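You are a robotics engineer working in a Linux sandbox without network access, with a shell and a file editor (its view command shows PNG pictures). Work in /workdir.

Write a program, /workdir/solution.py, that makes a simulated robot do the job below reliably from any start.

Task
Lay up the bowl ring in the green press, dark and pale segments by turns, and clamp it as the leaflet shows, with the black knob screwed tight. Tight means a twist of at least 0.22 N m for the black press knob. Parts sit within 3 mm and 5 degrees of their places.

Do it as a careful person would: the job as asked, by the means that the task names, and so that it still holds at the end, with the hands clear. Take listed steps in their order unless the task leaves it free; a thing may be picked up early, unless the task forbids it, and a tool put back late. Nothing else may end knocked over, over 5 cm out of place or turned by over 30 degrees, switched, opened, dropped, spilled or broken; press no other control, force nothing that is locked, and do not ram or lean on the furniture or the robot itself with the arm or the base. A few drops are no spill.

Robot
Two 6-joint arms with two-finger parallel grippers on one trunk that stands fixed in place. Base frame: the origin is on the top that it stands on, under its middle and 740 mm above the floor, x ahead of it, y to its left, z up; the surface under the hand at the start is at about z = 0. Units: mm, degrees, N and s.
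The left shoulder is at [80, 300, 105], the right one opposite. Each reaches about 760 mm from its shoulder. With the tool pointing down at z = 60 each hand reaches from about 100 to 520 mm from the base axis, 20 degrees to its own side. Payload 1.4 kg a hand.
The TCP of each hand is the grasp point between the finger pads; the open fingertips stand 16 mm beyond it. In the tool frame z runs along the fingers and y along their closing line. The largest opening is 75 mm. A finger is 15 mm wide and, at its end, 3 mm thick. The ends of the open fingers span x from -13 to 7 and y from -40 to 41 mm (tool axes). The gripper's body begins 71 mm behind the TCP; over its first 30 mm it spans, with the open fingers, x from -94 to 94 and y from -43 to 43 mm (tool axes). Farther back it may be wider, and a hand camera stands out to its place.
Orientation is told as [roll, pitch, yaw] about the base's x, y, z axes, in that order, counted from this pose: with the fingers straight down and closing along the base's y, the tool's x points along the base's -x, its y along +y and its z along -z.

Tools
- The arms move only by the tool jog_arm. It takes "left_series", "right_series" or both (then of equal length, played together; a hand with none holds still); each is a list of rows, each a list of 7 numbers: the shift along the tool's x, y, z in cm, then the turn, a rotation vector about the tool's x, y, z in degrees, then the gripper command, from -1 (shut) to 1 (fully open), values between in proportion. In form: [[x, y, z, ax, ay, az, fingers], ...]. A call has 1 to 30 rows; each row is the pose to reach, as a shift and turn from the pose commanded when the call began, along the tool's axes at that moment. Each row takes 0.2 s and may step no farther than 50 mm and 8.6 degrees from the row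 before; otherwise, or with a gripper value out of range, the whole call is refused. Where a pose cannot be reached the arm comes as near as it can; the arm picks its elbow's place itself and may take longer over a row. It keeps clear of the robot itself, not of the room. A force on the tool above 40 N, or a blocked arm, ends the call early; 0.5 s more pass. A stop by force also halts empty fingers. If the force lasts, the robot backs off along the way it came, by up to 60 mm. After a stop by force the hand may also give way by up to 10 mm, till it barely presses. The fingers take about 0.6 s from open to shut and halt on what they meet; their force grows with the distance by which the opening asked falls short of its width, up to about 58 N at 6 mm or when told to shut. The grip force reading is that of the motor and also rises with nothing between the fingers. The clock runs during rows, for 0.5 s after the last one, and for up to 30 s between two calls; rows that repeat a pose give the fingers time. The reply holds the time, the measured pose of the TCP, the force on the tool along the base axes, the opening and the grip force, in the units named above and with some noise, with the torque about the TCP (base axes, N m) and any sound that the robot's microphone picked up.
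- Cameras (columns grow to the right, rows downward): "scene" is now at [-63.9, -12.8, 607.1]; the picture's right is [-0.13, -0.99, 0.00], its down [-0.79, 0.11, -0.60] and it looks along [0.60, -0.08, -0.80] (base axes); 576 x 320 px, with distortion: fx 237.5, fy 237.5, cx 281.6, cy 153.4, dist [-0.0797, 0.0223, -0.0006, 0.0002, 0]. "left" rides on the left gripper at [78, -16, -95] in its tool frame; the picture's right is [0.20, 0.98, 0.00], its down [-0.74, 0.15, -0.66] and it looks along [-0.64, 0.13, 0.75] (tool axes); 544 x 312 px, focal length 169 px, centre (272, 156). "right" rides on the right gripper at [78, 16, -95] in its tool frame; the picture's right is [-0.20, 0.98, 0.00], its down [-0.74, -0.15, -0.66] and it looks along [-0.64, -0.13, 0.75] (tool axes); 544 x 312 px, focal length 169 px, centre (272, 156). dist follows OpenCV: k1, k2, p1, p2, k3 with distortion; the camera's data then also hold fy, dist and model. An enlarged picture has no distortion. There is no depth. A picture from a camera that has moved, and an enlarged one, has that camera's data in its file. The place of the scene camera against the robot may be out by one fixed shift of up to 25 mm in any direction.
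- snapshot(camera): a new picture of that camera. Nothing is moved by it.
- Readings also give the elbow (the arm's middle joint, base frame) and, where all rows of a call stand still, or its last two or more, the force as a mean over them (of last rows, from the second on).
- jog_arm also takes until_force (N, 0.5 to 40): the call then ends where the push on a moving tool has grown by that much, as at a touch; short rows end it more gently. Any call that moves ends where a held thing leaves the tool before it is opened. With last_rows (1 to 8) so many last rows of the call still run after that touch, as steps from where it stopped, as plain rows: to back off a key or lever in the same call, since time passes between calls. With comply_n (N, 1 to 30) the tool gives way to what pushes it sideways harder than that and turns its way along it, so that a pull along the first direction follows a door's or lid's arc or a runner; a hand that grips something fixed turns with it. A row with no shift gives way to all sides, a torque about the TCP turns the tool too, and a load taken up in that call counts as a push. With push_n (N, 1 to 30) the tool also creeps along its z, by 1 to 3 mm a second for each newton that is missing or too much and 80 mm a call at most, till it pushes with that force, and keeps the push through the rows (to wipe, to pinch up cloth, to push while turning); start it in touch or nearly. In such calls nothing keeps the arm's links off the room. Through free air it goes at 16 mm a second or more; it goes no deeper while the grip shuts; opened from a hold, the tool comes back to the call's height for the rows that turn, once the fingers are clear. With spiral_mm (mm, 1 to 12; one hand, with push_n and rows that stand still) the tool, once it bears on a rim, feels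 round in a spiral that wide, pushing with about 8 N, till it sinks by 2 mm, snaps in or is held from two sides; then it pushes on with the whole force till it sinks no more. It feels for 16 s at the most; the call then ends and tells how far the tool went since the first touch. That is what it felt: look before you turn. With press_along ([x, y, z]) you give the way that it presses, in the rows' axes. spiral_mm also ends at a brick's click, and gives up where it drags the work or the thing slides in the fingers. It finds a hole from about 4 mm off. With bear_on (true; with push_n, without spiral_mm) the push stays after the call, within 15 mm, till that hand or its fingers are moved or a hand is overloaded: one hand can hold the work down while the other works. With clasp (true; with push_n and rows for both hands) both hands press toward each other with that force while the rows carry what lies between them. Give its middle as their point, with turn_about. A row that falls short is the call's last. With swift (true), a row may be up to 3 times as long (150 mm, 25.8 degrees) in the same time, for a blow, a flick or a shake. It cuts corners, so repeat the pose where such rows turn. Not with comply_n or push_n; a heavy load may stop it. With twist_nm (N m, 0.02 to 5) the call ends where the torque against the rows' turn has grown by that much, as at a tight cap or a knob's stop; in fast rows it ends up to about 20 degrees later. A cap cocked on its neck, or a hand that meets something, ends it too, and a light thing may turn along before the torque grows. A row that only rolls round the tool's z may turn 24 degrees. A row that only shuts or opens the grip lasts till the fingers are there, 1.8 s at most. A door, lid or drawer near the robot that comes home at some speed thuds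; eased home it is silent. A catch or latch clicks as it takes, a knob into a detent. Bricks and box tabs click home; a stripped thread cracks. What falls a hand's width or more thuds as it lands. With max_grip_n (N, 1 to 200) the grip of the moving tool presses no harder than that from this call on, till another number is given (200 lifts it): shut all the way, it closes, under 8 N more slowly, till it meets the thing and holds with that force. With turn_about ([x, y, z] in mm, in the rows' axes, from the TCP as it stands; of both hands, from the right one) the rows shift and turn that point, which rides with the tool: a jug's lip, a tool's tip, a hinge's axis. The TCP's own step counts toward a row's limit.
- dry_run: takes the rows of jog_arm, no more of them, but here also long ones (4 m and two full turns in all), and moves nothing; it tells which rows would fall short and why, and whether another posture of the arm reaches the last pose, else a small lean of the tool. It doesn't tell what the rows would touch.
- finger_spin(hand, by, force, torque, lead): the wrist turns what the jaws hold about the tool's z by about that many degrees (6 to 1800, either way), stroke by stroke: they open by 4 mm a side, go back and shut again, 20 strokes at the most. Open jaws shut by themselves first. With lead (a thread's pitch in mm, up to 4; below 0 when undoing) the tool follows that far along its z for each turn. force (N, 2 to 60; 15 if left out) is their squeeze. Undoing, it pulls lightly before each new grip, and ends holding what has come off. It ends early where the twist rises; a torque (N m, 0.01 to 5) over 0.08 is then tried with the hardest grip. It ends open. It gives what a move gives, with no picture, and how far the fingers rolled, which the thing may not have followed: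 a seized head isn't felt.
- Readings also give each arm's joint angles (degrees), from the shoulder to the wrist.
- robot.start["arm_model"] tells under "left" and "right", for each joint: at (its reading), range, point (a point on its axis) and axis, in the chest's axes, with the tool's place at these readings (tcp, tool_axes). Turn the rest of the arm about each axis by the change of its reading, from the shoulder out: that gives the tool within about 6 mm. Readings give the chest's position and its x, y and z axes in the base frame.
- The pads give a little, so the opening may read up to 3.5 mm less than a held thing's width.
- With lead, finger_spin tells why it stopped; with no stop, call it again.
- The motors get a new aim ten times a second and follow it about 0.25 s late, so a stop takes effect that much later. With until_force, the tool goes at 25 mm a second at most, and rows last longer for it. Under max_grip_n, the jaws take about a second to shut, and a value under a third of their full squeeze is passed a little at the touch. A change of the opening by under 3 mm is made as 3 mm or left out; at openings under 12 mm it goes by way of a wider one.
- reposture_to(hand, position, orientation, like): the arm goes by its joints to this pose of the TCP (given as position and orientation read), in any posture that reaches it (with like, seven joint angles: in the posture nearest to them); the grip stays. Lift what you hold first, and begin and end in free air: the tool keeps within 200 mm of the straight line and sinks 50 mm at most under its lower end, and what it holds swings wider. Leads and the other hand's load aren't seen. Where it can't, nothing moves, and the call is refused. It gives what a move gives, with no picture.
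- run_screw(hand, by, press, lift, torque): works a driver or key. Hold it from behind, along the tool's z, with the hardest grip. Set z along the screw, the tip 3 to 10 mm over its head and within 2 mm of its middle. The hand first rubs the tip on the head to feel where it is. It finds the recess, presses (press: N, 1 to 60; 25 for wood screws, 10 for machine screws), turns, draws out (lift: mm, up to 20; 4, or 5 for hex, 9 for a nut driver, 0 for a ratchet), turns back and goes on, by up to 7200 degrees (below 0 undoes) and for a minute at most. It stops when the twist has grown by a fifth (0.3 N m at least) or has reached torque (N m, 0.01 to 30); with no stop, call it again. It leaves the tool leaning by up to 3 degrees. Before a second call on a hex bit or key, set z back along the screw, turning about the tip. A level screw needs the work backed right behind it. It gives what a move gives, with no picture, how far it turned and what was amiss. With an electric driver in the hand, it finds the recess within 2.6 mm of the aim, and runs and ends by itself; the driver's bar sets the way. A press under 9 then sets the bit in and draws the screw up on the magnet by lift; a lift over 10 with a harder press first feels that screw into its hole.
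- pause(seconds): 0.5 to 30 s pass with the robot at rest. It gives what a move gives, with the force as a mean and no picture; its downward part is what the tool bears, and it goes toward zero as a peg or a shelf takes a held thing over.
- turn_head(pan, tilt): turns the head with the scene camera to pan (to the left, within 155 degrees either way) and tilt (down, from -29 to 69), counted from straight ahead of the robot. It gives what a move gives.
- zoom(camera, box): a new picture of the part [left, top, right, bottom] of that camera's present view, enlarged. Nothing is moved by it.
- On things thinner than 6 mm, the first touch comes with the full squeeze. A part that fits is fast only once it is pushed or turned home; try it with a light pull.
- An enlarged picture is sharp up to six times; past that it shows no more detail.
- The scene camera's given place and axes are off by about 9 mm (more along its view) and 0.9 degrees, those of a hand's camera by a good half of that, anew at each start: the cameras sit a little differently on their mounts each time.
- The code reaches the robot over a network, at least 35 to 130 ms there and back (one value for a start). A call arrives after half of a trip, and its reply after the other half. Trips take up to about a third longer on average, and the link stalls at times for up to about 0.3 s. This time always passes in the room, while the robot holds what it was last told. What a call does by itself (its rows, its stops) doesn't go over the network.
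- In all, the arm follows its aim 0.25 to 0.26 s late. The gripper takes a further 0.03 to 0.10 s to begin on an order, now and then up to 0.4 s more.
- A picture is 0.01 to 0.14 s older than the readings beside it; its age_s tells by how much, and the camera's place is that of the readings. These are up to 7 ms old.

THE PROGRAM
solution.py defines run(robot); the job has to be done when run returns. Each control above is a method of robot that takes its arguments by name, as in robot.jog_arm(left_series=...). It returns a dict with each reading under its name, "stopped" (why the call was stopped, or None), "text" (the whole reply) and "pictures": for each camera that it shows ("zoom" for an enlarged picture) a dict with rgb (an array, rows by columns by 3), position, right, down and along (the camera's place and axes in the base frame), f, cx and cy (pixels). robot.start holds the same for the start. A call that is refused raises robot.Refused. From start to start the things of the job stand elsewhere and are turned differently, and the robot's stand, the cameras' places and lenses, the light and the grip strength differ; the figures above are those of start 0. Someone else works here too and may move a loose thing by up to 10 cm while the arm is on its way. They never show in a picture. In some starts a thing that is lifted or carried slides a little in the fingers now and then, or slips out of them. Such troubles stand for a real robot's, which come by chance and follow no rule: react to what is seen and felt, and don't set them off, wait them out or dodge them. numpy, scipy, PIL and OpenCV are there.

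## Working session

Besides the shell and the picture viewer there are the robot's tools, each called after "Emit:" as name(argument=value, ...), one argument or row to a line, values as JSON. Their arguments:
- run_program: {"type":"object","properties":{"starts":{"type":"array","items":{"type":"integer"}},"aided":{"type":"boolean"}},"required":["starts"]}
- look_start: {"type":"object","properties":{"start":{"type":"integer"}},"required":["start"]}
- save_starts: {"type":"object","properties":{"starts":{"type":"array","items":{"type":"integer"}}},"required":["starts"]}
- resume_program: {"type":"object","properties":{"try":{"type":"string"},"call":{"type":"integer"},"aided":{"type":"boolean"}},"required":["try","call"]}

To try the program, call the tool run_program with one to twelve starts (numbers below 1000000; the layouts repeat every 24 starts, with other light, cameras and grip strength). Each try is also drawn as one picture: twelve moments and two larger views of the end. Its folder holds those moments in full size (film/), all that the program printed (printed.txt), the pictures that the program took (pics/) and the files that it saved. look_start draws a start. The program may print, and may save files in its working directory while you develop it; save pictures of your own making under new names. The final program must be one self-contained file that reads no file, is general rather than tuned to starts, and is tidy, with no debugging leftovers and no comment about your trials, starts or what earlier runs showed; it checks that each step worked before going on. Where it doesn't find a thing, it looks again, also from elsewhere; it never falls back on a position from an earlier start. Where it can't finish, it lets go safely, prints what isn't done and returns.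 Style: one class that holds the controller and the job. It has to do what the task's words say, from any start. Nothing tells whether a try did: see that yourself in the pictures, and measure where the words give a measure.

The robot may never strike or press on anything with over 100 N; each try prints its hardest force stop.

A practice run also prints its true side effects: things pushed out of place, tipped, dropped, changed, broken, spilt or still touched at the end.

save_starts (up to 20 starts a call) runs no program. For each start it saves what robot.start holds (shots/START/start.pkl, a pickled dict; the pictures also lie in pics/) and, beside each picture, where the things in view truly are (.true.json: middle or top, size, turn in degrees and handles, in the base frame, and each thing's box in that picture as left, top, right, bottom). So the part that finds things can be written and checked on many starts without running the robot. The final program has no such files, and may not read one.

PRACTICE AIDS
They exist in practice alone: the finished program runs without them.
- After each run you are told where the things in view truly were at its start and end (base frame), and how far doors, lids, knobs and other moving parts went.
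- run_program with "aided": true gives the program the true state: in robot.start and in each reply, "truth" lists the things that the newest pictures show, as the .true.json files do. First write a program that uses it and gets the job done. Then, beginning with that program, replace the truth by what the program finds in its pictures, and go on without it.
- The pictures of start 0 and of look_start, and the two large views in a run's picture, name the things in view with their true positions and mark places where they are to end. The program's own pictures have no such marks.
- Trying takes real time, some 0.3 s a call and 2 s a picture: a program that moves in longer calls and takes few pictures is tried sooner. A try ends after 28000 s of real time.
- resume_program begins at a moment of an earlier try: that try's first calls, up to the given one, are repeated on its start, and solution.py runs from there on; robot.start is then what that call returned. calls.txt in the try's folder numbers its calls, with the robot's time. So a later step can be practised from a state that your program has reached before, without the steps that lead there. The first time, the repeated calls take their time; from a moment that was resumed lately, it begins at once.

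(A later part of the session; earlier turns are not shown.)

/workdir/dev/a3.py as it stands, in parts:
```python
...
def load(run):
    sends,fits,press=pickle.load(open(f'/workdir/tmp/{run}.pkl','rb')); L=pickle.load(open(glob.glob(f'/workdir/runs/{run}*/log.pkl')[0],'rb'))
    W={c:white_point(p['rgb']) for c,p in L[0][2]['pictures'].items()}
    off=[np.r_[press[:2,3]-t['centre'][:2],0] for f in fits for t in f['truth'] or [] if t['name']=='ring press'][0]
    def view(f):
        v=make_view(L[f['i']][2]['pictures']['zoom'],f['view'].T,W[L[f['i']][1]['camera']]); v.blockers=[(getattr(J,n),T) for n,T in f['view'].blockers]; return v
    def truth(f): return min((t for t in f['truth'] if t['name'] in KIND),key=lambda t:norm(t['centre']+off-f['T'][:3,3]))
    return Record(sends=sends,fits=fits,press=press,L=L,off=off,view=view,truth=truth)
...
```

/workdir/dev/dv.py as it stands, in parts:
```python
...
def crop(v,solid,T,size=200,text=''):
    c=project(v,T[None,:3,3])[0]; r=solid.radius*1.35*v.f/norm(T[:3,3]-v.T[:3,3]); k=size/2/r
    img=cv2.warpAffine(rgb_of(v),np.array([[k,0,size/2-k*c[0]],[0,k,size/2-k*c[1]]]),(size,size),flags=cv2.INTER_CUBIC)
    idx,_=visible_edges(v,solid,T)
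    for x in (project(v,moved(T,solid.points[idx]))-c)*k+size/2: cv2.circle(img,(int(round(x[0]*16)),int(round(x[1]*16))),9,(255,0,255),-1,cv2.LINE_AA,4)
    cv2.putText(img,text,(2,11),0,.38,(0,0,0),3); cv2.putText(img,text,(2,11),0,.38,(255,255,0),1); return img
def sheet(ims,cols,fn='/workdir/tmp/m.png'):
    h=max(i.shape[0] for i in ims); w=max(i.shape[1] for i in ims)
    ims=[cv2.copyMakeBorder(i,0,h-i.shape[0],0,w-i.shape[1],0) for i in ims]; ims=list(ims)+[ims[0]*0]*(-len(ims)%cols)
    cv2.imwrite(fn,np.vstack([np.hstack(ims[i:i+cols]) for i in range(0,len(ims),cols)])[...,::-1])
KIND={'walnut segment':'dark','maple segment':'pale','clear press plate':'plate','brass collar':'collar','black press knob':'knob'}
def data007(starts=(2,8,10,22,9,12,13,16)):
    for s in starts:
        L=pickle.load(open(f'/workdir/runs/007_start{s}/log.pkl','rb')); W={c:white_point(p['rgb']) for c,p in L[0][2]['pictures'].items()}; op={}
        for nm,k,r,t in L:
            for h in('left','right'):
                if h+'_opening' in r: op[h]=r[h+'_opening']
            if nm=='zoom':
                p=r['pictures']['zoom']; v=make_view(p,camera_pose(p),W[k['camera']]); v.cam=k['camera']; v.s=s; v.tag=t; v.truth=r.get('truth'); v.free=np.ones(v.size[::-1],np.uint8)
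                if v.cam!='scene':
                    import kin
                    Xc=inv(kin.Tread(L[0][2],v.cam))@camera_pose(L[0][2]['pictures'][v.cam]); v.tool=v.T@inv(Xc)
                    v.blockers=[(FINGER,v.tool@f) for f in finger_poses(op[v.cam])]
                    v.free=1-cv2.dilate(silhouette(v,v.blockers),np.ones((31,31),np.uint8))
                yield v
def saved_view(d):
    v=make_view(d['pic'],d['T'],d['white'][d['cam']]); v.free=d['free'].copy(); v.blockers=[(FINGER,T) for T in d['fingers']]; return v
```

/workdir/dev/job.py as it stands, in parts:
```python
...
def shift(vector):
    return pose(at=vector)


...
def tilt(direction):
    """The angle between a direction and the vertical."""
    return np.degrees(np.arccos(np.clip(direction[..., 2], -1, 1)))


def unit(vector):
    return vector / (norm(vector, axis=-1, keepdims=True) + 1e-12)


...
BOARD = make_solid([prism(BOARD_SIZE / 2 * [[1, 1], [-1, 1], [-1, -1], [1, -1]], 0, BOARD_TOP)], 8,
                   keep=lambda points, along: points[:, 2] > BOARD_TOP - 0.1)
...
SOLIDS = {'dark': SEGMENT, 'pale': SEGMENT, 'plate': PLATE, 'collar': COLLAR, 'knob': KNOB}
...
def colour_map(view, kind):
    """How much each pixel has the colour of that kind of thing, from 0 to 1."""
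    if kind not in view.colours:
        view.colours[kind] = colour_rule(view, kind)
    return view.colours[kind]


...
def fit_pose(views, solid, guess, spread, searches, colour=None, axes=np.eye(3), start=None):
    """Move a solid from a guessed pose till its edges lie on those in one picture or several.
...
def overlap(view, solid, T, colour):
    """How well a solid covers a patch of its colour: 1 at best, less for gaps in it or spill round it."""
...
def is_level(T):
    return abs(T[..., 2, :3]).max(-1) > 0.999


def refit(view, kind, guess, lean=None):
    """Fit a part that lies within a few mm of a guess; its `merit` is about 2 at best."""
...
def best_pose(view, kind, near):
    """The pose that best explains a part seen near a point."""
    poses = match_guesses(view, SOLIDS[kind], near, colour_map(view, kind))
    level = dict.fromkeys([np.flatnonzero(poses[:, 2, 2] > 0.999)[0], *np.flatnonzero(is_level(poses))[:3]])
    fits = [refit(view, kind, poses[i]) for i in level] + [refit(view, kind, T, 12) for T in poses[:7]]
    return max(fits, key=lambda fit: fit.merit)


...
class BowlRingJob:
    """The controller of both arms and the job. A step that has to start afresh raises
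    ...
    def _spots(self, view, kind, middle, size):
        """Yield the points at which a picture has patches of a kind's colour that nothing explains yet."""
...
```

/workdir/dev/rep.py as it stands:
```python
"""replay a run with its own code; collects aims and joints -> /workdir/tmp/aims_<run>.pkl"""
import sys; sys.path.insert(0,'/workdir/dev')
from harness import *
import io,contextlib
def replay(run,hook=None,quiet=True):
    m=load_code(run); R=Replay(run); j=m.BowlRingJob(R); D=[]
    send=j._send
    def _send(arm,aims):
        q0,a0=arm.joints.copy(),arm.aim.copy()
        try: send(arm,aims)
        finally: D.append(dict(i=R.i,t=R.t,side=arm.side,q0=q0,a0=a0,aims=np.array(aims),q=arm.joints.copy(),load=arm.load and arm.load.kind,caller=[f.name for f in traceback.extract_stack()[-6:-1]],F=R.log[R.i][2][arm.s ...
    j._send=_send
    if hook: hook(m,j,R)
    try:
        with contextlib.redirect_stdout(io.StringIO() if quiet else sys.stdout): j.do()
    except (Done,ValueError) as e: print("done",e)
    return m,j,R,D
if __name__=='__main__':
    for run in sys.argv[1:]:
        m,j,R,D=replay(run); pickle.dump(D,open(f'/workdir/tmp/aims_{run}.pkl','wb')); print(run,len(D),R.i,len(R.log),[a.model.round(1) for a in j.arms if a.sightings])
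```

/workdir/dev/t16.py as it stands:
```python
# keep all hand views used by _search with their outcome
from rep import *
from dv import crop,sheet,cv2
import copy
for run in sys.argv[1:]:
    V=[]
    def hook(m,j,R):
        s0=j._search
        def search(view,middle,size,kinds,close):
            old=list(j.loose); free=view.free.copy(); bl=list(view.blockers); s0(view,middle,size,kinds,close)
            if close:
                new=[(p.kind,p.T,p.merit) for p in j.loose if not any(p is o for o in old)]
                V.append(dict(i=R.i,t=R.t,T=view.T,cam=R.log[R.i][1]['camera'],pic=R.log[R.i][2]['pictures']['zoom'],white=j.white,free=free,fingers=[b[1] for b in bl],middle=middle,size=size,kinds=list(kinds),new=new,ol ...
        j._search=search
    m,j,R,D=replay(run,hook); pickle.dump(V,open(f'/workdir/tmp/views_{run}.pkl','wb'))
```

View /workdir/tmp/m1.png

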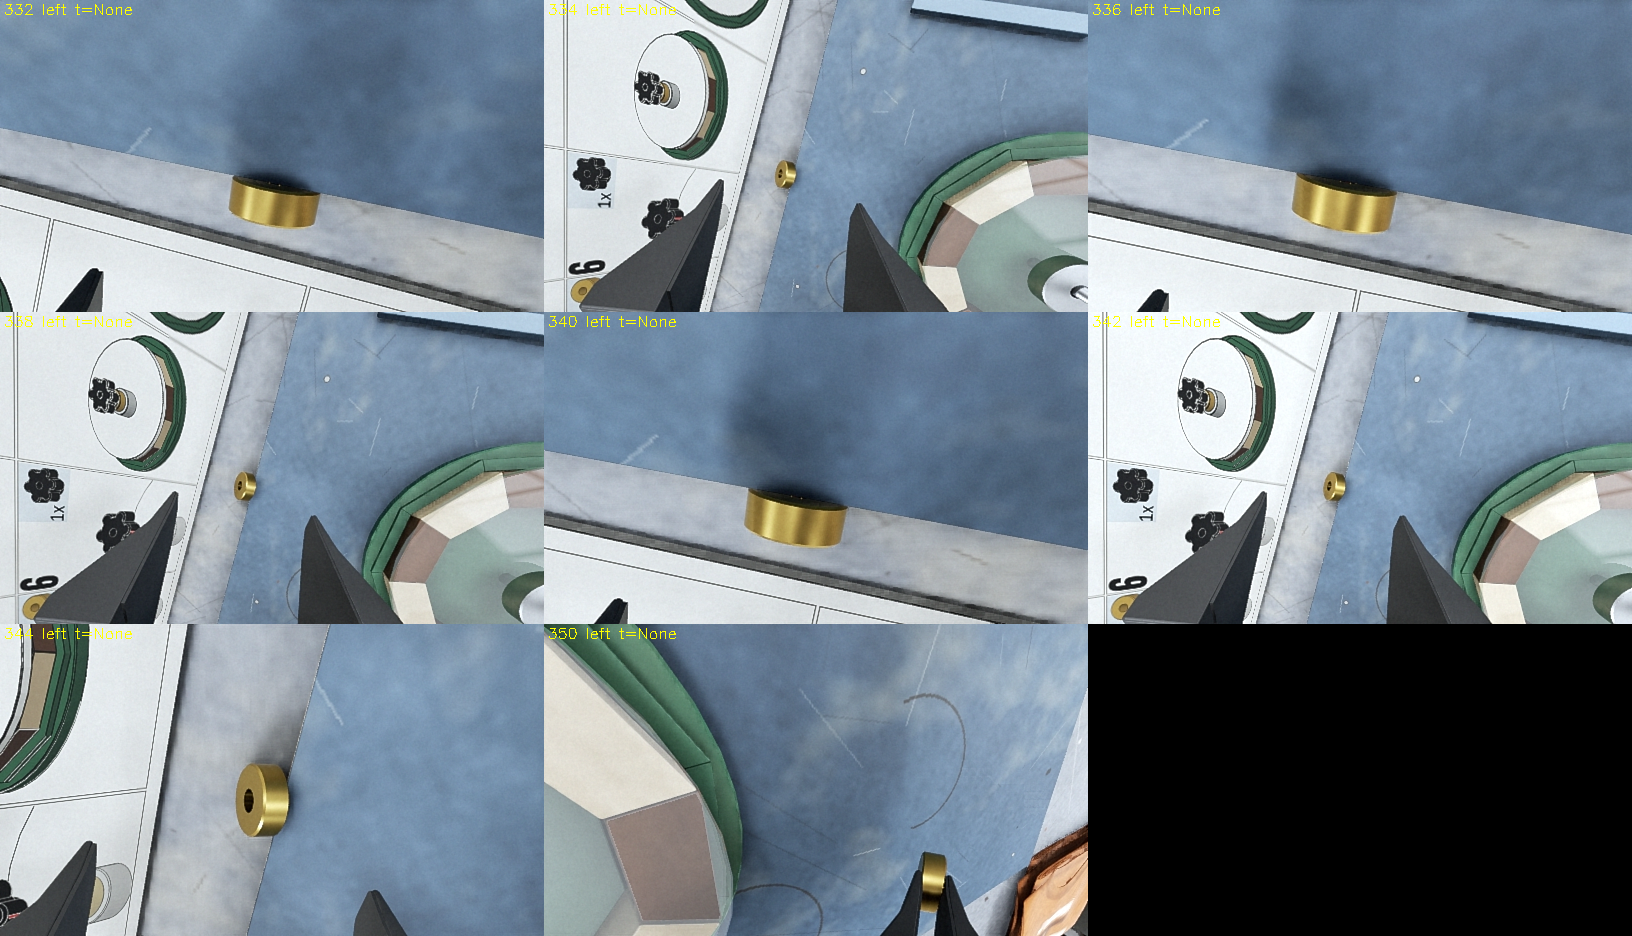

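View /workdir/tmp/m.png

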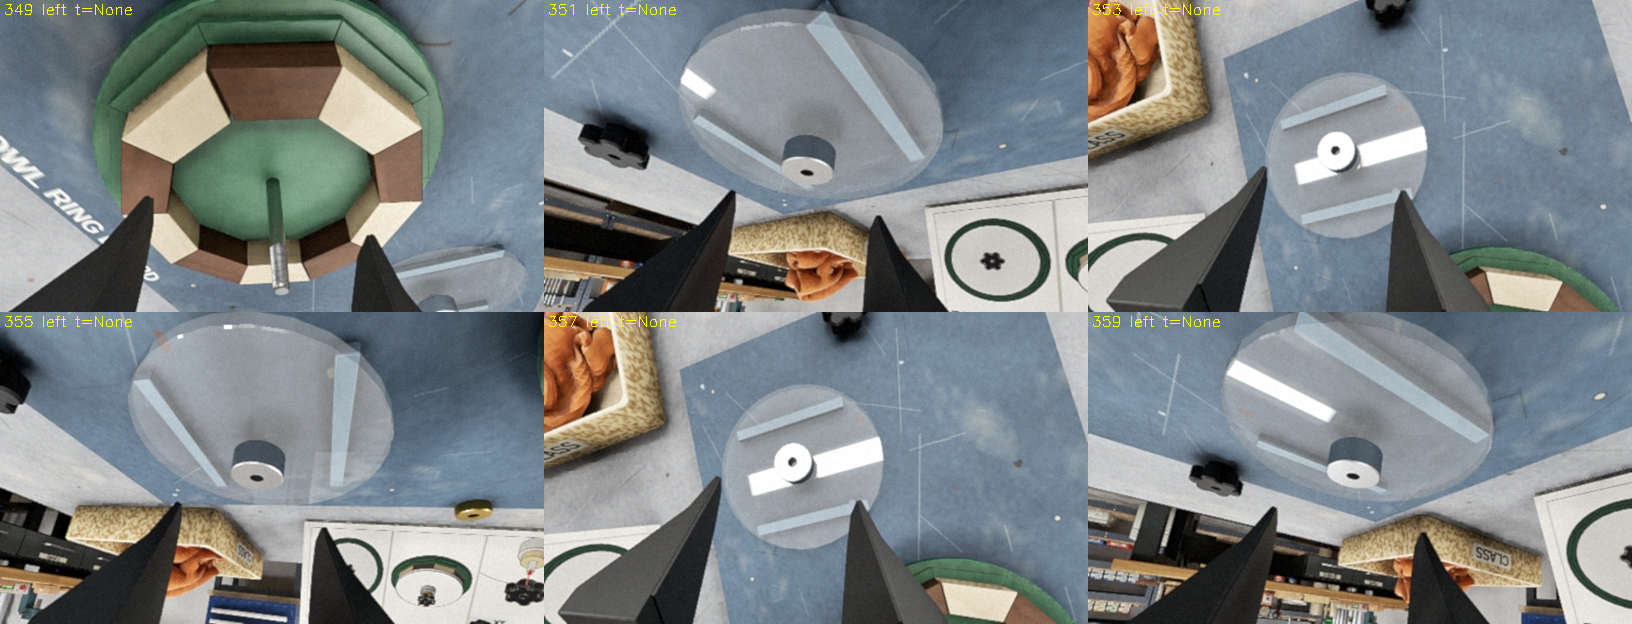

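```bash
cd /workdir/dev && export OMP_NUM_THREADS=1 && (time python t16.py 025_start10 & python t16.py 025_start15; wait) 2>&1 | tail -8
cat > t41.py <<'E'
from dv import *
run,kind=sys.argv[1],sys.argv[2]; calls=list(map(int,sys.argv[3:]))
V=pickle.load(open(f'/workdir/tmp/views_{run}.pkl','rb')); ims=[]
for d in V:
    if d['i'] in calls:
        v=saved_view(d); v.blockers+=[(BOARD,d['board']@shift(-Z))]
        j=BowlRingJob.__new__(BowlRingJob); j.board=d['board']; j.press=d['press']
        print(d['i'],d['middle'],d['size'],[(k,T[:3,3].round(),T[:3,2].round(2),round(m,2),s) for k,T,m,s in d['old'] if k==kind],[(k,round(m,2)) for k,T,m in d['new']],[ (t['centre'],t.get('tilt')) for t in d['truth'] if KIND.get(t['name'])==kind], 'slant',tilt(unit(v.T[:3,3]-d['middle'])))
        for k,T,m,s in d['old']:
            if k==kind:
                f=refit(v,k,T); print('  refit',f.merit,f.support,f.overlap,f.T[:3,3],f.T[:3,2]); ims.append(crop(v,SOLIDS[k],f.T,300,f"{d['i']} refit {f.merit:.2f}"))
        for spot in j._spots(v,kind,d['middle'],d['size']):
            f=best_pose(v,kind,spot); print('  spot',spot,f.merit,f.support,f.overlap,f.T[:3,3],f.T[:3,2]); ims.append(crop(v,SOLIDS[kind],f.T,300,f"{d['i']} {f.merit:.2f}"))
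        ims.append(cv2.resize(np.dstack([(colour_map(v,kind)*255).astype(np.uint8)]*3),(400,230)))
sheet(ims,4)
E
python t41.py 025_start10 collar 332 334 336 340 344; cp ../tmp/m.png ../tmp/m1.png; python t41.py 025_start15 plate 351 353 355 359
```

```text
real	0m49.409s
user	0m48.451s
sys	0m0.362s
332 [625.88 130.36  19.41] (np.float64(87.22723263507106), np.float64(87.22723263507106)) [('collar', array([626., 130.,  19.]), array([ 0.67, -0.02,  0.74]), np.float64(1.63), False)] [] [([628.0, 123.0, 13.0], 48)] slant 54.020123851363984
  refit 1.4518070470999644 0.6884131581309841 0.7955284878995503 [633.01 131.07  12.88] [0.73 0.01 0.69]
  spot [625.84 133.33  20.  ] 1.3561418344948435 0.5795020113595304 0.8611274567535059 [635.18 130.67  11.89] [0.7  0.03 0.72]
334 [625.88 130.36  19.41] (260, 260) [] [('collar', np.float64(1.82))] [([628.0, 123.0, 13.0], 48)] slant 16.10198541218875
  spot [633.54 132.79   6.  ] 1.8165714371636947 0.9485161915302683 0.8335719831062086 [632.17 131.77  13.57] [ 0.74 -0.01  0.67]
336 [632.17 131.77  13.57] (np.float64(87.22723263507106), np.float64(87.22723263507106)) [('collar', array([632., 132.,  14.]), array([ 0.74, -0.01,  0.67]), np.float64(1.82), True)] [] [([628.0, 123.0, 13.0], 48)] slant 53.79026417651986
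  refit 1.3645521881472664 0.6076627206243632 0.8208437876222774 [645.09 131.1    4.67] [0.7  0.03 0.71]
  spot [625.93 128.33  20.  ] 1.1873366037077258 0.4527771306779573 0.8553233340376877 [638.69 129.99   9.14] [0.7  0.02 0.72]
340 [632.91 131.8   12.75] (np.float64(87.22723263507106), np.float64(87.22723263507106)) [('collar', array([633., 132.,  13.]), array([0.74, 0.01, 0.67]), np.float64(1.81), True)] [] [([628.0, 123.0, 13.0], 48)] slant 53.117341850229096
  refit 1.3538231257664015 0.6056354708810445 0.8092814480300624 [644.91 129.8    5.12] [0.7  0.04 0.71]
  spot [626.77 128.18  20.  ] 1.3396459684423654 0.5607558406093182 0.8723762509289311 [635.34 128.64  11.78] [0.7  0.01 0.72]
344 [632.66 131.35  13.45] (np.float64(87.22723263507106), np.float64(87.22723263507106)) [('collar', array([633., 131.,  13.]), array([ 0.74, -0.01,  0.67]), np.float64(1.82), True)] [('collar', np.float64(1.81))] [([628.0, 123.0, 13.0], 48)] slant 28.511471994766303
  refit 1.8143213398278843 0.8992122515136209 0.9219220183716815 [631.01 128.74  13.14] [ 0.75 -0.    0.67]
  spot [632.22 132.18   6.  ] 1.8170108877524764 0.9011314865077118 0.922199936132073 [631.05 128.83  12.98] [ 0.74 -0.    0.67]
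351 [514.18 -72.37  30.59] (np.float64(217.4865080651848), np.float64(217.4865080651848)) [('plate', array([514., -72.,  31.]), array([-0.,  0.,  1.]), np.float64(1.84), False)] [] [([510.0, -70.0, 33.0], 0)] slant 57.210749881762204
  refit 1.200809098697902 0.4597488350642986 0.8616223044490198 [513.37 -74.16  31.79] [-0.06  0.03  1.  ]
  spot [525.37 -75.    32.  ] 1.150428590449129 0.37297219152381567 0.8650924878116693 [514.69 -76.44  29.17] [ 0.02 -0.02  1.  ]
353 [514.18 -72.37  30.59] (260, 260) [] [('plate', np.float64(1.95))] [([510.0, -70.0, 33.0], 0)] slant 20.165947093191953
  spot [511.83 -74.95  32.  ] 1.950992621522662 0.9595932479765045 0.9193162845045804 [513.89 -71.62  32.29] [0.   0.01 1.  ]
355 [513.88 -71.63  32.32] (np.float64(217.4865080651848), np.float64(217.4865080651848)) [('plate', array([514., -72.,  32.]), array([0.  , 0.01, 1.  ]), np.float64(1.95), True)] [] [([510.0, -70.0, 33.0], 0)] slant 56.16388463945423
  refit 1.2394654948114125 0.477200833679846 0.8844348728965896 [513.57 -73.51  34.43] [-0.06  0.01  1.  ]
  spot [538.46 -75.11  32.  ] 0.9256143211930792 0.21467449573292566 0.8379106810575371 [527.33 -73.69   9.61] [ 0. -0.  1.]
  spot [455.45 -71.04  32.  ] 0.8778146482762226 0.2846531105671049 0.6396651493414088 [494.02 -86.86  68.68] [0.01 0.04 1.  ]
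359 [513.75 -72.12  32.21] (np.float64(217.4865080651848), np.float64(217.4865080651848)) [('plate', array([514., -72.,  32.]), array([0.  , 0.01, 1.  ]), np.float64(1.93), True)] [('plate', np.float64(1.72))] [([510.0, -70.0, 33.0], 0)] slant 58.59912383694219
  refit 1.1952098152112727 0.4404496464992464 0.8894646782317892 [513.22 -73.32  34.18] [-0.04  0.04  1.  ]
  spot [520.94 -81.47  32.  ] 1.7166759022916729 0.7751891624607149 0.9270428444182052 [513.44 -74.74  36.77] [-0.01  0.01  1.  ]
  spot [ 479.55 -156.23   32.  ] 0.8879765933363601 0.33769204947382664 0.641395612886265 [ 513.03 -162.16   60.27] [-0.04  0.06  1.  ]
```

View /workdir/tmp/m1.png

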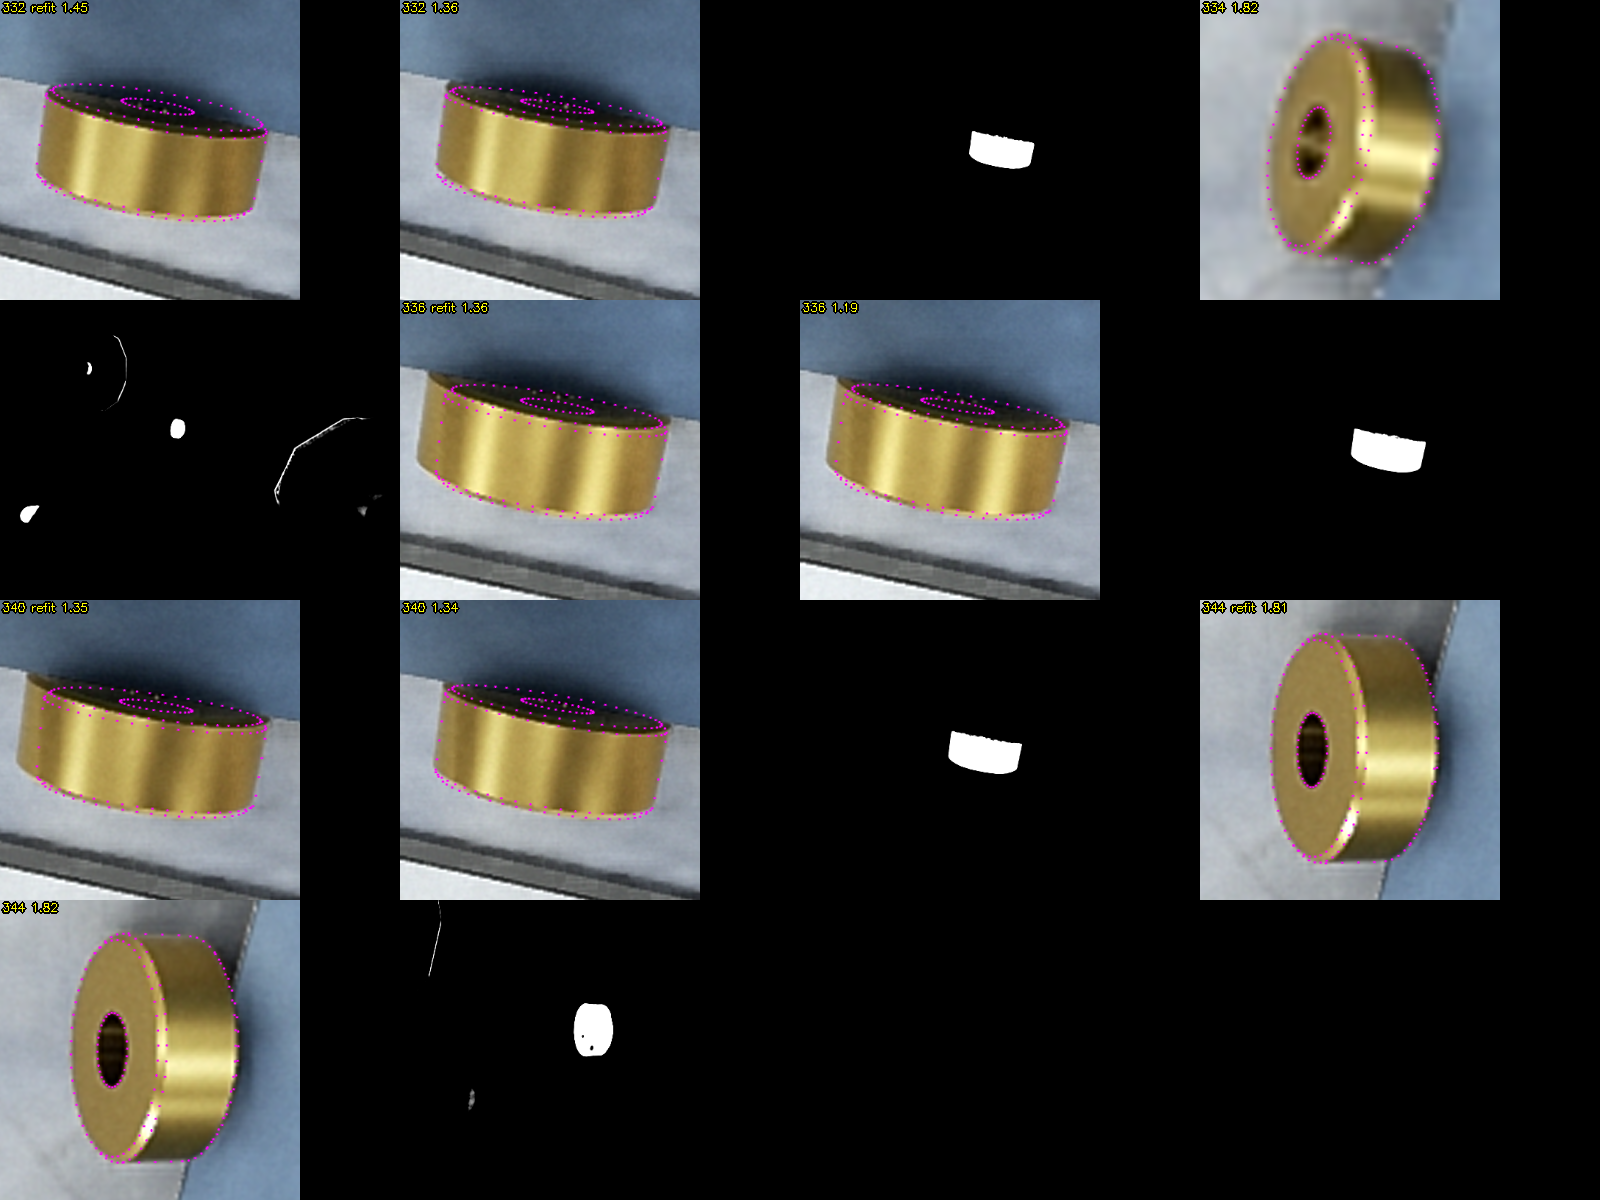

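View /workdir/tmp/m.png

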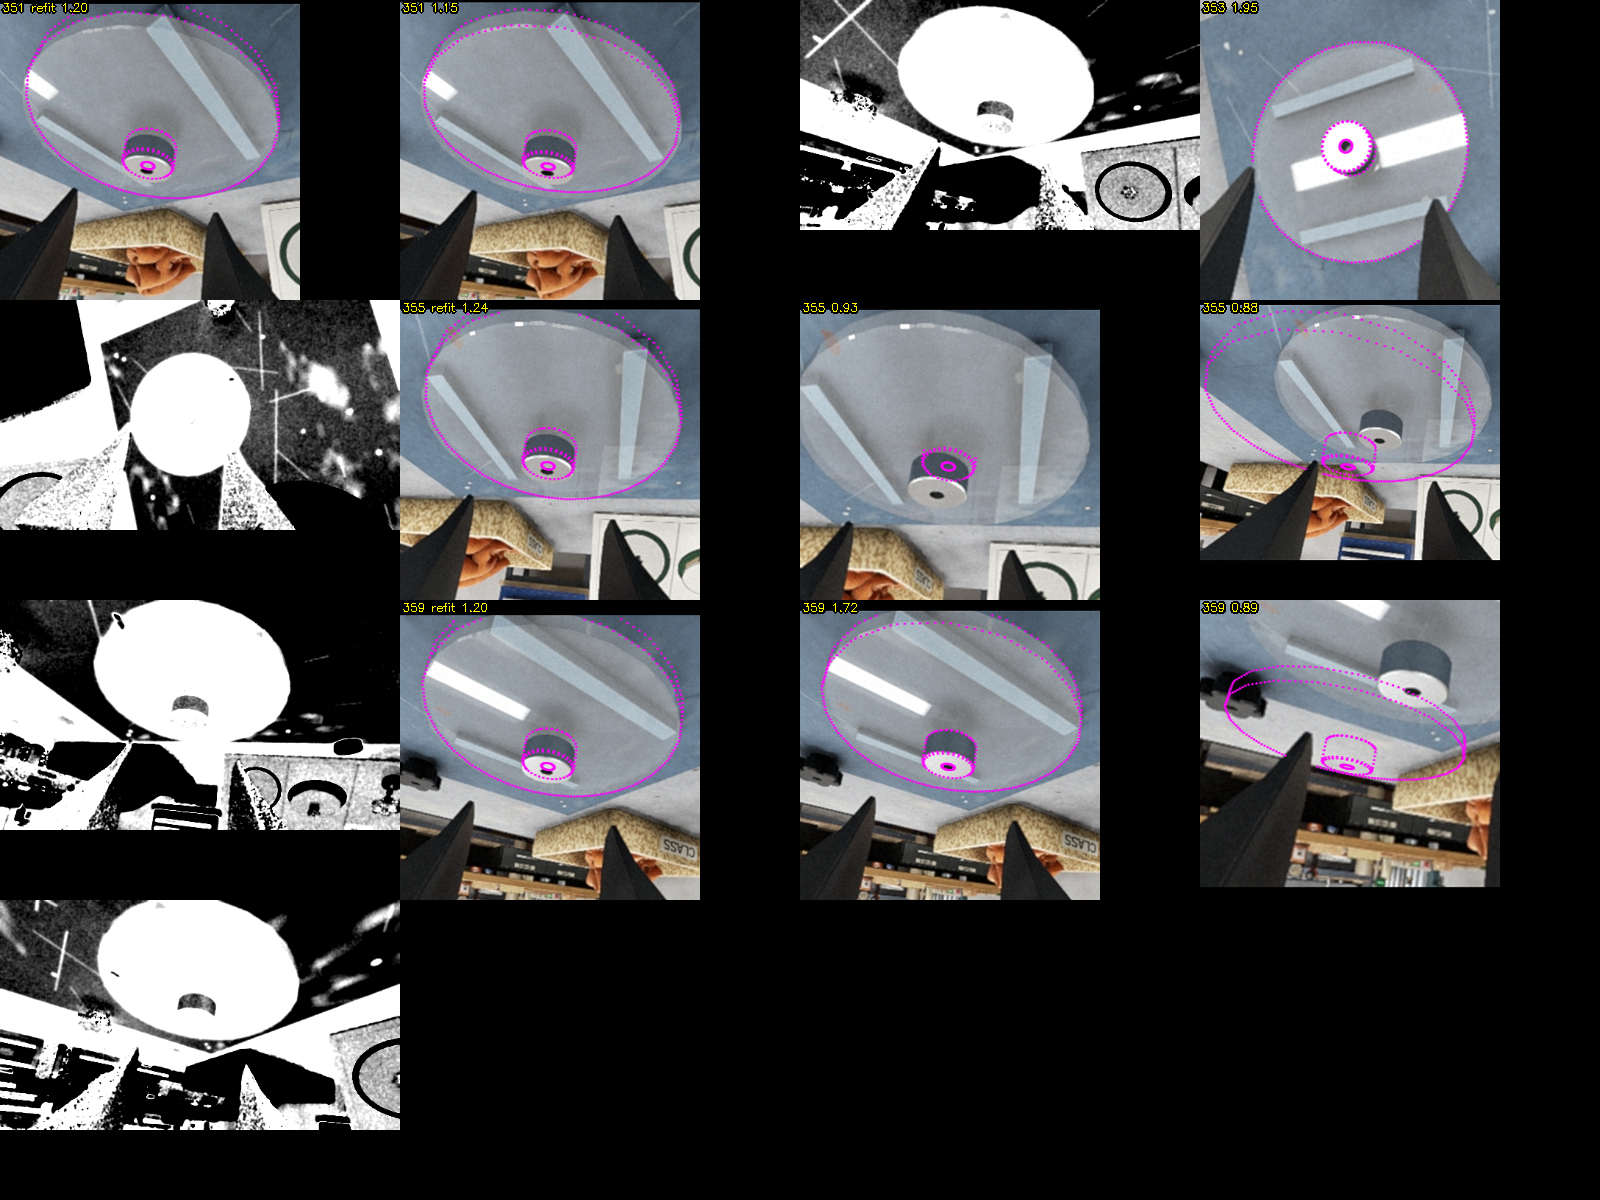

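```bash
cd /workdir/dev && export OMP_NUM_THREADS=1 && ( (python t16.py 025_start2 025_start3 025_start14 ) & (python t16.py 025_start16 025_start19 025_start20); wait) 2>&1 | tail -3; ls ../tmp/views_*
cat > t42.py <<'E'
from dv import *
import glob
def refit2(view,kind,guess,mode):
    solid, colour = SOLIDS[kind], colour_map(view, kind)
    mm = view.f / norm(guess[:3, 3] - view.T[:3, 3]); lean=0.7
    spread = [8, 8, 5, lean, lean, 12]
    if mode==0: start = fit_pose(view, solid, guess, spread, [max(3, 4 * mm)]).T
    if mode==1: start = fit_pose(view, solid, guess, spread, [max(3, 4 * mm)],colour).T
    if mode==2: start = fit_pose(view, solid, guess, spread, [max(3, 9 * mm),max(3, 4 * mm)],colour).T
    if mode==3: start = fit_pose(view, solid, guess, spread, [max(3, 9 * mm),max(3, 4 * mm)]).T
    fit = fit_pose(view, solid, guess, spread, [max(3, 2.5 * mm), max(2.5, 1.2 * mm), 2.5], start=start)
    fit.overlap = overlap(view, solid, fit.T, colour)
    return 0.7 * fit.overlap + 1.3 * fit.support + 0.06 * is_level(fit.T)
rng=np.random.default_rng(0); tot=[]
for f in sorted(glob.glob('/workdir/tmp/views_*.pkl')):
    for d in pickle.load(open(f,'rb')):
        if 'plate' in d['kinds']:
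            v=saved_view(d); v.blockers+=[(BOARD,d['board']@shift(-Z))]
            g=[T for k,T,m in d['new'] if k=='plate'] or [T for k,T,m,s in d['old'] if k=='plate']
            if not g: continue
            M=np.array([[refit2(v,'plate',shift(g[0][:3,3]+o),m) for m in range(4)] for o in rng.normal(0,3.5,(6,3))]); tot.append(M)
            print(f[19:-4],d['i'],round(tilt(unit(v.T[:3,3]-d['middle']))),M.max(0),(M>M.max()-.08).sum(0))
print(sum((M>M.max()-.08).sum(0) for M in tot),6*len(tot))
E
python t42.py
```

```text
../tmp/views_019_start0.pkl
../tmp/views_019_start10.pkl
../tmp/views_019_start12.pkl
../tmp/views_019_start13.pkl
../tmp/views_019_start17.pkl
../tmp/views_019_start2.pkl
../tmp/views_019_start22.pkl
../tmp/views_019_start8.pkl
../tmp/views_021_start17.pkl
../tmp/views_021_start8.pkl
../tmp/views_022_start11.pkl
../tmp/views_022_start2.pkl
../tmp/views_025_start10.pkl
../tmp/views_025_start14.pkl
../tmp/views_025_start15.pkl
../tmp/views_025_start16.pkl
../tmp/views_025_start19.pkl
../tmp/views_025_start2.pkl
../tmp/views_025_start20.pkl
../tmp/views_025_start3.pkl
019_start0 355 28 [1.82 1.82 1.82 1.82] [5 6 6 6]
019_start12 317 27 [1.93 1.93 1.93 1.93] [6 6 6 6]
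019_start22 374 51 [1.86 1.87 1.87 1.87] [4 4 6 6]
019_start22 376 51 [1.92 1.92 1.91 1.92] [4 5 6 6]
019_start22 758 24 [1.87 1.87 1.86 1.87] [6 6 6 6]
021_start17 326 58 [1.69 1.7  1.69 1.69] [3 4 6 5]
021_start17 328 17 [1.81 1.81 1.81 1.81] [6 6 6 6]
021_start17 330 60 [1.67 1.67 1.66 1.68] [3 4 6 5]
021_start8 343 57 [1.71 1.71 1.71 1.71] [1 6 6 4]
021_start8 345 19 [1.94 1.94 1.94 1.94] [6 6 6 6]
021_start8 347 58 [1.73 1.74 1.74 1.74] [5 6 6 6]
022_start11 358 25 [1.29 1.29 1.24 1.29] [5 5 1 6]
022_start11 367 26 [1.26 1.28 1.25 1.26] [4 4 3 5]
022_start11 376 26 [1.27 1.26 1.26 1.27] [4 3 3 5]
022_start11 385 24 [1.27 1.28 1.27 1.27] [6 6 4 6]
022_start11 394 29 [1.25 1.25 1.25 1.25] [4 2 3 5]
022_start11 403 26 [1.29 1.29 1.28 1.29] [5 4 5 6]
022_start11 412 26 [1.21 1.21 1.21 1.21] [5 5 5 6]
022_start11 421 22 [1.3 1.3 1.3 1.3] [6 6 3 6]
022_start11 430 39 [1.22 1.22 1.22 1.22] [5 5 1 6]
022_start11 439 25 [1.24 1.23 1.22 1.23] [6 4 2 6]
022_start11 448 41 [1.2  1.21 1.06 1.19] [6 4 0 6]
022_start11 457 14 [1.31 1.31 1.27 1.31] [3 1 1 6]
022_start11 466 11 [1.31 1.31 1.21 1.31] [4 2 0 6]
022_start11 475 40 [1.19 1.22 1.18 1.19] [3 3 2 6]
022_start11 484 39 [1.2  1.21 0.88 1.2 ] [5 4 0 6]
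022_start11 493 13 [1.25 1.25 0.43 1.25] [4 1 0 5]
022_start11 502 13 [1.29 1.3  1.3  1.29] [6 4 1 6]
022_start11 511 43 [1.18 1.08 0.95 1.18] [3 0 0 5]
022_start11 520 41 [1.14 1.17 1.19 1.15] [4 5 4 5]
022_start11 529 45 [1.2  1.13 0.87 1.2 ] [5 1 0 6]
022_start11 538 26 [1.26 1.26 1.26 1.26] [6 6 2 6]
022_start11 547 46 [1.19 1.19 1.17 1.19] [3 3 2 6]
022_start11 556 6 [1.34 1.21 1.34 1.34] [5 0 2 6]
022_start11 565 39 [1.15 1.16 1.16 1.15] [5 6 5 6]
022_start11 574 20 [1.26 1.27 1.26 1.27] [4 5 4 6]
022_start11 583 6 [1.35 1.35 1.35 1.35] [6 4 3 6]
022_start11 592 50 [1.14 1.15 1.14 1.14] [5 3 5 6]
022_start11 601 28 [1.29 1.29 1.14 1.29] [4 4 0 6]
022_start11 610 21 [1.31 1.31 1.31 1.31] [6 4 4 6]
022_start2 298 55 [1.63 1.63 1.61 1.63] [6 6 6 6]
025_start10 288 56 [1.7  1.69 1.69 1.69] [3 6 6 6]
025_start14 322 56 [1.66 1.67 1.67 1.67] [3 3 6 6]
025_start15 351 57 [1.68 1.69 1.69 1.7 ] [2 6 6 6]
025_start15 353 20 [1.95 1.95 1.95 1.95] [6 6 6 6]
025_start15 355 56 [1.76 1.78 1.77 1.77] [2 6 6 5]
025_start15 357 20 [1.93 1.93 1.93 1.93] [6 6 6 6]
025_start15 359 59 [1.73 1.73 1.73 1.73] [4 4 6 5]
025_start16 399 54 [1.8 1.8 1.8 1.8] [5 6 6 6]
025_start19 257 25 [1.77 1.79 1.78 1.78] [5 6 6 6]
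025_start2 285 55 [1.64 1.64 1.64 1.64] [5 6 6 6]
025_start20 272 28 [1.83 1.83 1.83 1.83] [5 6 6 6]
025_start3 332 18 [1.81 1.81 1.81 1.81] [5 6 6 6]
[243 236 209 306] 318
```

```bash
cd /workdir && grep -n -B16 -A12 "FLAGGED" runs/025_start16/out.txt | cut -c1-150; echo ======; grep -n -B14 -A12 "FLAGGED" runs/025_start3/out.txt | cut -c1-150; echo =====; grep -n -B24 -A18 "does not go down" runs/025_start14/out.txt | cut -c1-150
```

```text
49-    after [-0.9  0.3  2. ] [-0.2 -0.2  0. ]
50-    after [ 3.8 -0.8  0.1] [-0.3 -1.7 -0. ]
51-dark left [252. 471.  21.] transfer 7.6 15 214.2
52-  take dark 22 [-0.4 -1.2 -0.7 -0.5  0.4  0.2]
53-  load dark 0.97 71 [-2.5 -1.3  2.2  0.4 -3.5 -0.5]
54-  down [ 1.9 -2.1  0.2 -0.  -0.8 -0.1] 15
55-dark left [460. 375.  25.] direct 0.4 0 240.2
56-  take dark 22 [-0.2 -0.4 -0.4 -0.7  0.3  0. ]
57-  load dark 1.0 64 [-0.5 -0.8  0.7 -0.1 -0.8 -1.1]
58-  press True [ 0.9  1.3  0.1 -0.3 -0.1  0.3]
59-    inside [-0.2 -1.5  7.7] [-1.4  0.5  0.1]
60-    after [ 1.3  0.2 -0.4] [-0.1  0.1  0.1]
61-  views 3 [-0.7  0.2  0.7 -0.1  0.7  0.7 -0.6 -0.6  0.5]
62-  review dark 0.89 325 [0.3 0.  0.1] [ 0.1 -1.   0. ]
63-  review dark 0.95 277 [ 0.3 -0.1  0.3] [-0.4  0.  -0. ]
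64-  review dark 0.89 342 [-0.1 -2.5  2.1] [-6.2 -1.9  0. ]
65:  FLAGGED
66-  review dark 0.9 353 [ 0.  -1.   0.5] [ 0.1  0.4 -0.4]
67-  review dark 0.94 301 [-0.3  0.8  0.1] [-0.1 -0.3 -0.2]
68-dark left [476. 140.  41.] direct 0.2 7 281.8
69-  take dark 22 [ 0.3 -0.3  1.2  0.3 -0.2  0.2]
70-  load dark 0.95 72 [ 0.  -0.8 -0.4 -0.  -0.2 -0.3]
71-  press True [ 1.4  1.2  0.4 -0.2 -0.1  0.2]
72-    inside [ 0.8 -0.5  7.9] [-0.4 -1.4  0. ]
73-    after [ 1.   0.6 -0.4] [ 0.  -0.7  0.1]
74-  views 3 [-0.3 -0.6  0.7 -0.9 -0.1  0.5 -0.5  0.5  0.7]
75-  review dark 0.93 310 [-0.  0.  0.] [ 0.2  0.1 -0.1]
76-  review dark 0.94 315 [0.3 0.1 0.3] [ 0.1  0.3 -0.1]
77-  review dark 0.96 276 [-0.1 -1.1  0.3] [-0.2  0.2 -0.5]
======
27-  press True [ 0.4  1.3  0.3 -0.2 -0.   0.1]
28-    inside [-0.7 -1.4  8.3] [-1.7  0.  -0.1]
29-    after [ 2.4  0.5 -2.6] [-0.1 -1.6 -0.2]
30-dark right [ 233. -484.   13.] direct 0.4 1 203.5
31-  take dark 22 [ 0.4  0.8 -1.4 -0.  -0.   0.3]
32-  load dark 0.89 72 [ 0.3  0.8  0.6  0.1 -0.1  0.2]
33-  press True [-1.  -1.2 -0.4  0.1 -0.3 -0.2]
34-    inside [-1.7  0.5  7.7] [0.7 1.5 0. ]
35-    after [ 0.7 -0.8 -0.5] [-0.  -0.2  0.1]
36-  views 3 [-0.5  0.5  0.7 -0.7 -0.4  0.5 -0.1 -0.9  0.5]
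37-  review dark 0.85 307 [ 0.  -0.3  0.2] [-0.2 -0.  -0.1]
38-  review dark 0.88 272 [-0.4  0.1  0.1] [-0.   0.1  0.2]
39-  review dark 0.87 318 [ 0.7 -0.7  0. ] [-0.2 -0.2 -0.3]
40-  review dark 0.82 266 [0.2 5.5 2.6] [ 7.  -2.1 -0.4]
41:  FLAGGED
42-  review dark 0.9 302 [-0.4 -1.5  0.3] [-0.   0.4  0.1]
43-dark right [ 347. -187.   41.] direct 0.3 4 237.6
44-  take dark 22 [-0.4  1.   1.  -0.1  0.3 -0. ]
45-  load dark 0.83 70 [ 0.   0.5 -0.6 -0.4 -0.2  0. ]
46-  press True [-1.1  1.2  0.2 -0.4  0.3  0.1]
47-    inside [-1.6 -1.4  8.4] [-0.2  1.2  0. ]
48-    after [ 0.5 -0.   2.4] [0.8 0.3 0.1]
49-    after [1.  0.1 2.6] [0.9 0.2 0.1]
50-    after [ 3.7  0.4 -0.2] [ 1.1 -0.9  0.1]
51-  views 3 [-0.7 -0.2  0.7 -0.1 -0.7  0.7 -0.6  0.6  0.5]
52-  review dark 0.88 315 [ 0.2 -0.4  0.1] [-0.  -0.6 -0.1]
53-  review dark 0.86 283 [-0.3  0.1  0.2] [-0.   0.4  0.5]
=====
26-    after [ 1.2 -0.4  0.5] [ 0.7 -0.7 -0.1]
27-dark left [249. 311.  18.] transfer 8.2 23 137.9
28-  take dark 22 [-0.5  0.9 -0.1  0.2  0.1 -0.1]
29-  load dark 0.94 48 [-0.8  0.7 -1.4  0.7 -3.1  0.6]
30-  down [ 0.6 -2.5 -0.3 -0.2 -0.4  0.1] 24
31-dark left [444. 367.  25.] direct 0.4 7 159.5
32-  take dark 22 [ 0.2 -0.   0.7 -0.3 -0.4  0.1]
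33-  load dark 0.58 70 [ 0.7  0.8 -0.8  0.3  6.4 -0.3]
34-  press True [ 0.8 -0.2 -1.3  0.4 -0.1  0.3]
35-    inside [-0.3  0.8  8.4] [ 0.8 -0.6  0. ]
36-    after [-0.1 -0.2  3.5] [ 0.  -0.4  0.1]
37-    after [ 1.2 -0.8  3.1] [-0.4 -0.9  0.1]
38-    after [ 1.8 -1.5  3.2] [-0.6 -1.1  0.2]
39-    after [-0.4 -0.3  2.8] [-0.3 -0.6  0.1]
40-    after [ 1.8 -1.4  2.9] [-1.  -1.4  0.3]
41-  load dark 0.56 66 [-1.1  0.1 -1.1  0.4  6.9 -0.5]
42-  press True [ 0.4  1.   0.4 -0.2  0.2 -0. ]
43-    inside [-0.2  0.1  8. ] [-0.1 -0.7 -0.2]
44-  load dark 0.62 69 [  5.3  -1.8  -2.2   1.4 -11.1   0.5]
45-  press True [-1.  -0.6  0.9 -0.2  0.2 -0.2]
46-    inside [-0.6  0.2  7.6] [ 0.5 -0.5  0. ]
47-    after [ 0.1 -0.7  6.9] [ 0.2 -0.5 -0. ]
48-    after [ 0.5 -1.   6.8] [ 0.1 -0.6 -0. ]
49-    after [ 1.  -2.   7.1] [-0.2 -0.9  0.1]
50:Starting this step afresh: the segment does not go down into the trough.
51-  load dark 0.85 71 [-4.1  1.7  4.9 -1.7 -2.5 -0.2]
52-  down [-1.4 -0.8  1.1  0.3 -0.4 -0.2] 7
53-  views 3 [-0.6 -0.5  0.7 -0.7  0.4  0.5 -0.1  0.9  0.5]
54-  review dark 0.9 285 [-0.4  1.1  0.1] [ 0.1 -0.2  0.2]
55-  review dark 0.93 278 [-0.2  1.1  0.1] [ 0.  -0.1 -0.2]
56-  review dark 0.88 277 [ 0.4 -0.3  0.2] [-0.2 -0.8  0.4]
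57-  review dark 0.87 265 [-0.2 -0.6  0.1] [ 0.1  0.5 -0.2]
58-dark left [446. 366.  25.] direct 3.1 25 242.4
59-  take dark 22 [-0.5  1.   0.9 -0.1 -0.1  0.1]
60-  load dark 0.88 68 [ 2.8  0.6 -1.7  0.1  0.6  0.1]
61-  press True [ 1.   0.8  0.5 -0.   0.2  0.3]
62-    inside [0.5 0.8 7.8] [ 0.  -0.9  0.1]
63-    after [ 0.3 -0.6  0.6] [-0.7 -0.3  0.2]
64-  views 3 [-0.5 -0.5  0.7 -0.7  0.4  0.5 -0.1  0.9  0.5]
65-  review dark 0.91 296 [-0.5  1.2  0.1] [0.1 0.  0.2]
66-  review dark 0.92 289 [-0.2  1.1  0. ] [-0.  -0.1 -0.3]
67-  review dark 0.89 284 [ 0.4 -0.3  0.2] [-0.2 -0.8  0.6]
68-  review dark 0.9 300 [-0.  -0.7  0.3] [ 0.2  0.3 -0.2]
```

```bash
cd /workdir/dev && export OMP_NUM_THREADS=1 && cat > t43.py <<'E'
# keep all held-part views with their outcome
from rep import *
for run in sys.argv[1:]:
    V=[]
    def hook(m,j,R):
        f0=m.fit_held
        def fh(view,kind,tool,held):
            fit=f0(view,kind,tool,held)
            V.append(dict(i=R.i,t=R.t,T=view.T,cam=R.log[R.i][1]['camera'],pic=R.log[R.i][2]['pictures']['zoom'],white=j.white,free=view.free.copy(),fingers=[b[1] for b in view.blockers],kind=kind,tool=tool,held=held,fit=fit.T,support=fit.support,truth=R.truth)); return fit
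        m.fit_held=fh
    m,j,R,D=replay(run,hook); pickle.dump(V,open(f'/workdir/tmp/held_{run}.pkl','wb'))
E
( (python t43.py 025_start2 025_start3 025_start14 025_start10) & (python t43.py 025_start16 025_start19 025_start20 025_start15); wait) 2>&1 | tail -3
cat > t44.py <<'E'
from dv import *
ims=[]
for a in sys.argv[1:]:
    run,t0,t1=a.split(':')
    for d in pickle.load(open(f'/workdir/tmp/held_{run}.pkl','rb')):
        if float(t0)<=d['t']<=float(t1):
            v=saved_view(d); v.rgb=255*(v.rgb/255)**.6; ims.append(crop(v,SOLIDS[d['kind']],d['fit'],400,f"{run} {d['i']} {d['t']} {d['support']:.2f}"))
sheet(ims,4)
E
grep -E "^(dark)" ../runs/025_start3/out.txt ../runs/025_start16/out.txt; python t44.py 025_start14:159:240 025_start3:170:203 025_start16:120:214
```

```text
../runs/025_start3/out.txt:dark right [380.   5.  27.] direct 0.2 4 40.2
../runs/025_start3/out.txt:dark right [276.  90.  29.] direct 0.1 4 64.5
../runs/025_start3/out.txt:dark right [245. -34.  22.] direct 0.5 11 88.1
../runs/025_start3/out.txt:dark left [507. 111.  23.] transfer 9.5 14 136.6
../runs/025_start3/out.txt:dark right [ 301. -109.   25.] direct 0.5 1 165.3
../runs/025_start3/out.txt:dark right [ 233. -484.   13.] direct 0.4 1 203.5
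../runs/025_start3/out.txt:dark right [ 347. -187.   41.] direct 0.3 4 237.6
../runs/025_start16/out.txt:dark left [385. 370.  25.] direct 0.1 0 41.3
../runs/025_start16/out.txt:dark left [483. 436.  24.] direct 0.2 4 68.9
../runs/025_start16/out.txt:dark left [260. -61.  22.] direct 1.8 13 96.4
../runs/025_start16/out.txt:dark left [226. 336.  14.] transfer 10.3 32 129.3
../runs/025_start16/out.txt:dark left [449. 358.  24.] direct 0.1 1 151.9
../runs/025_start16/out.txt:dark left [252. 471.  21.] transfer 7.6 15 214.2
../runs/025_start16/out.txt:dark left [460. 375.  25.] direct 0.4 0 240.2
../runs/025_start16/out.txt:dark left [476. 140.  41.] direct 0.2 7 281.8
```

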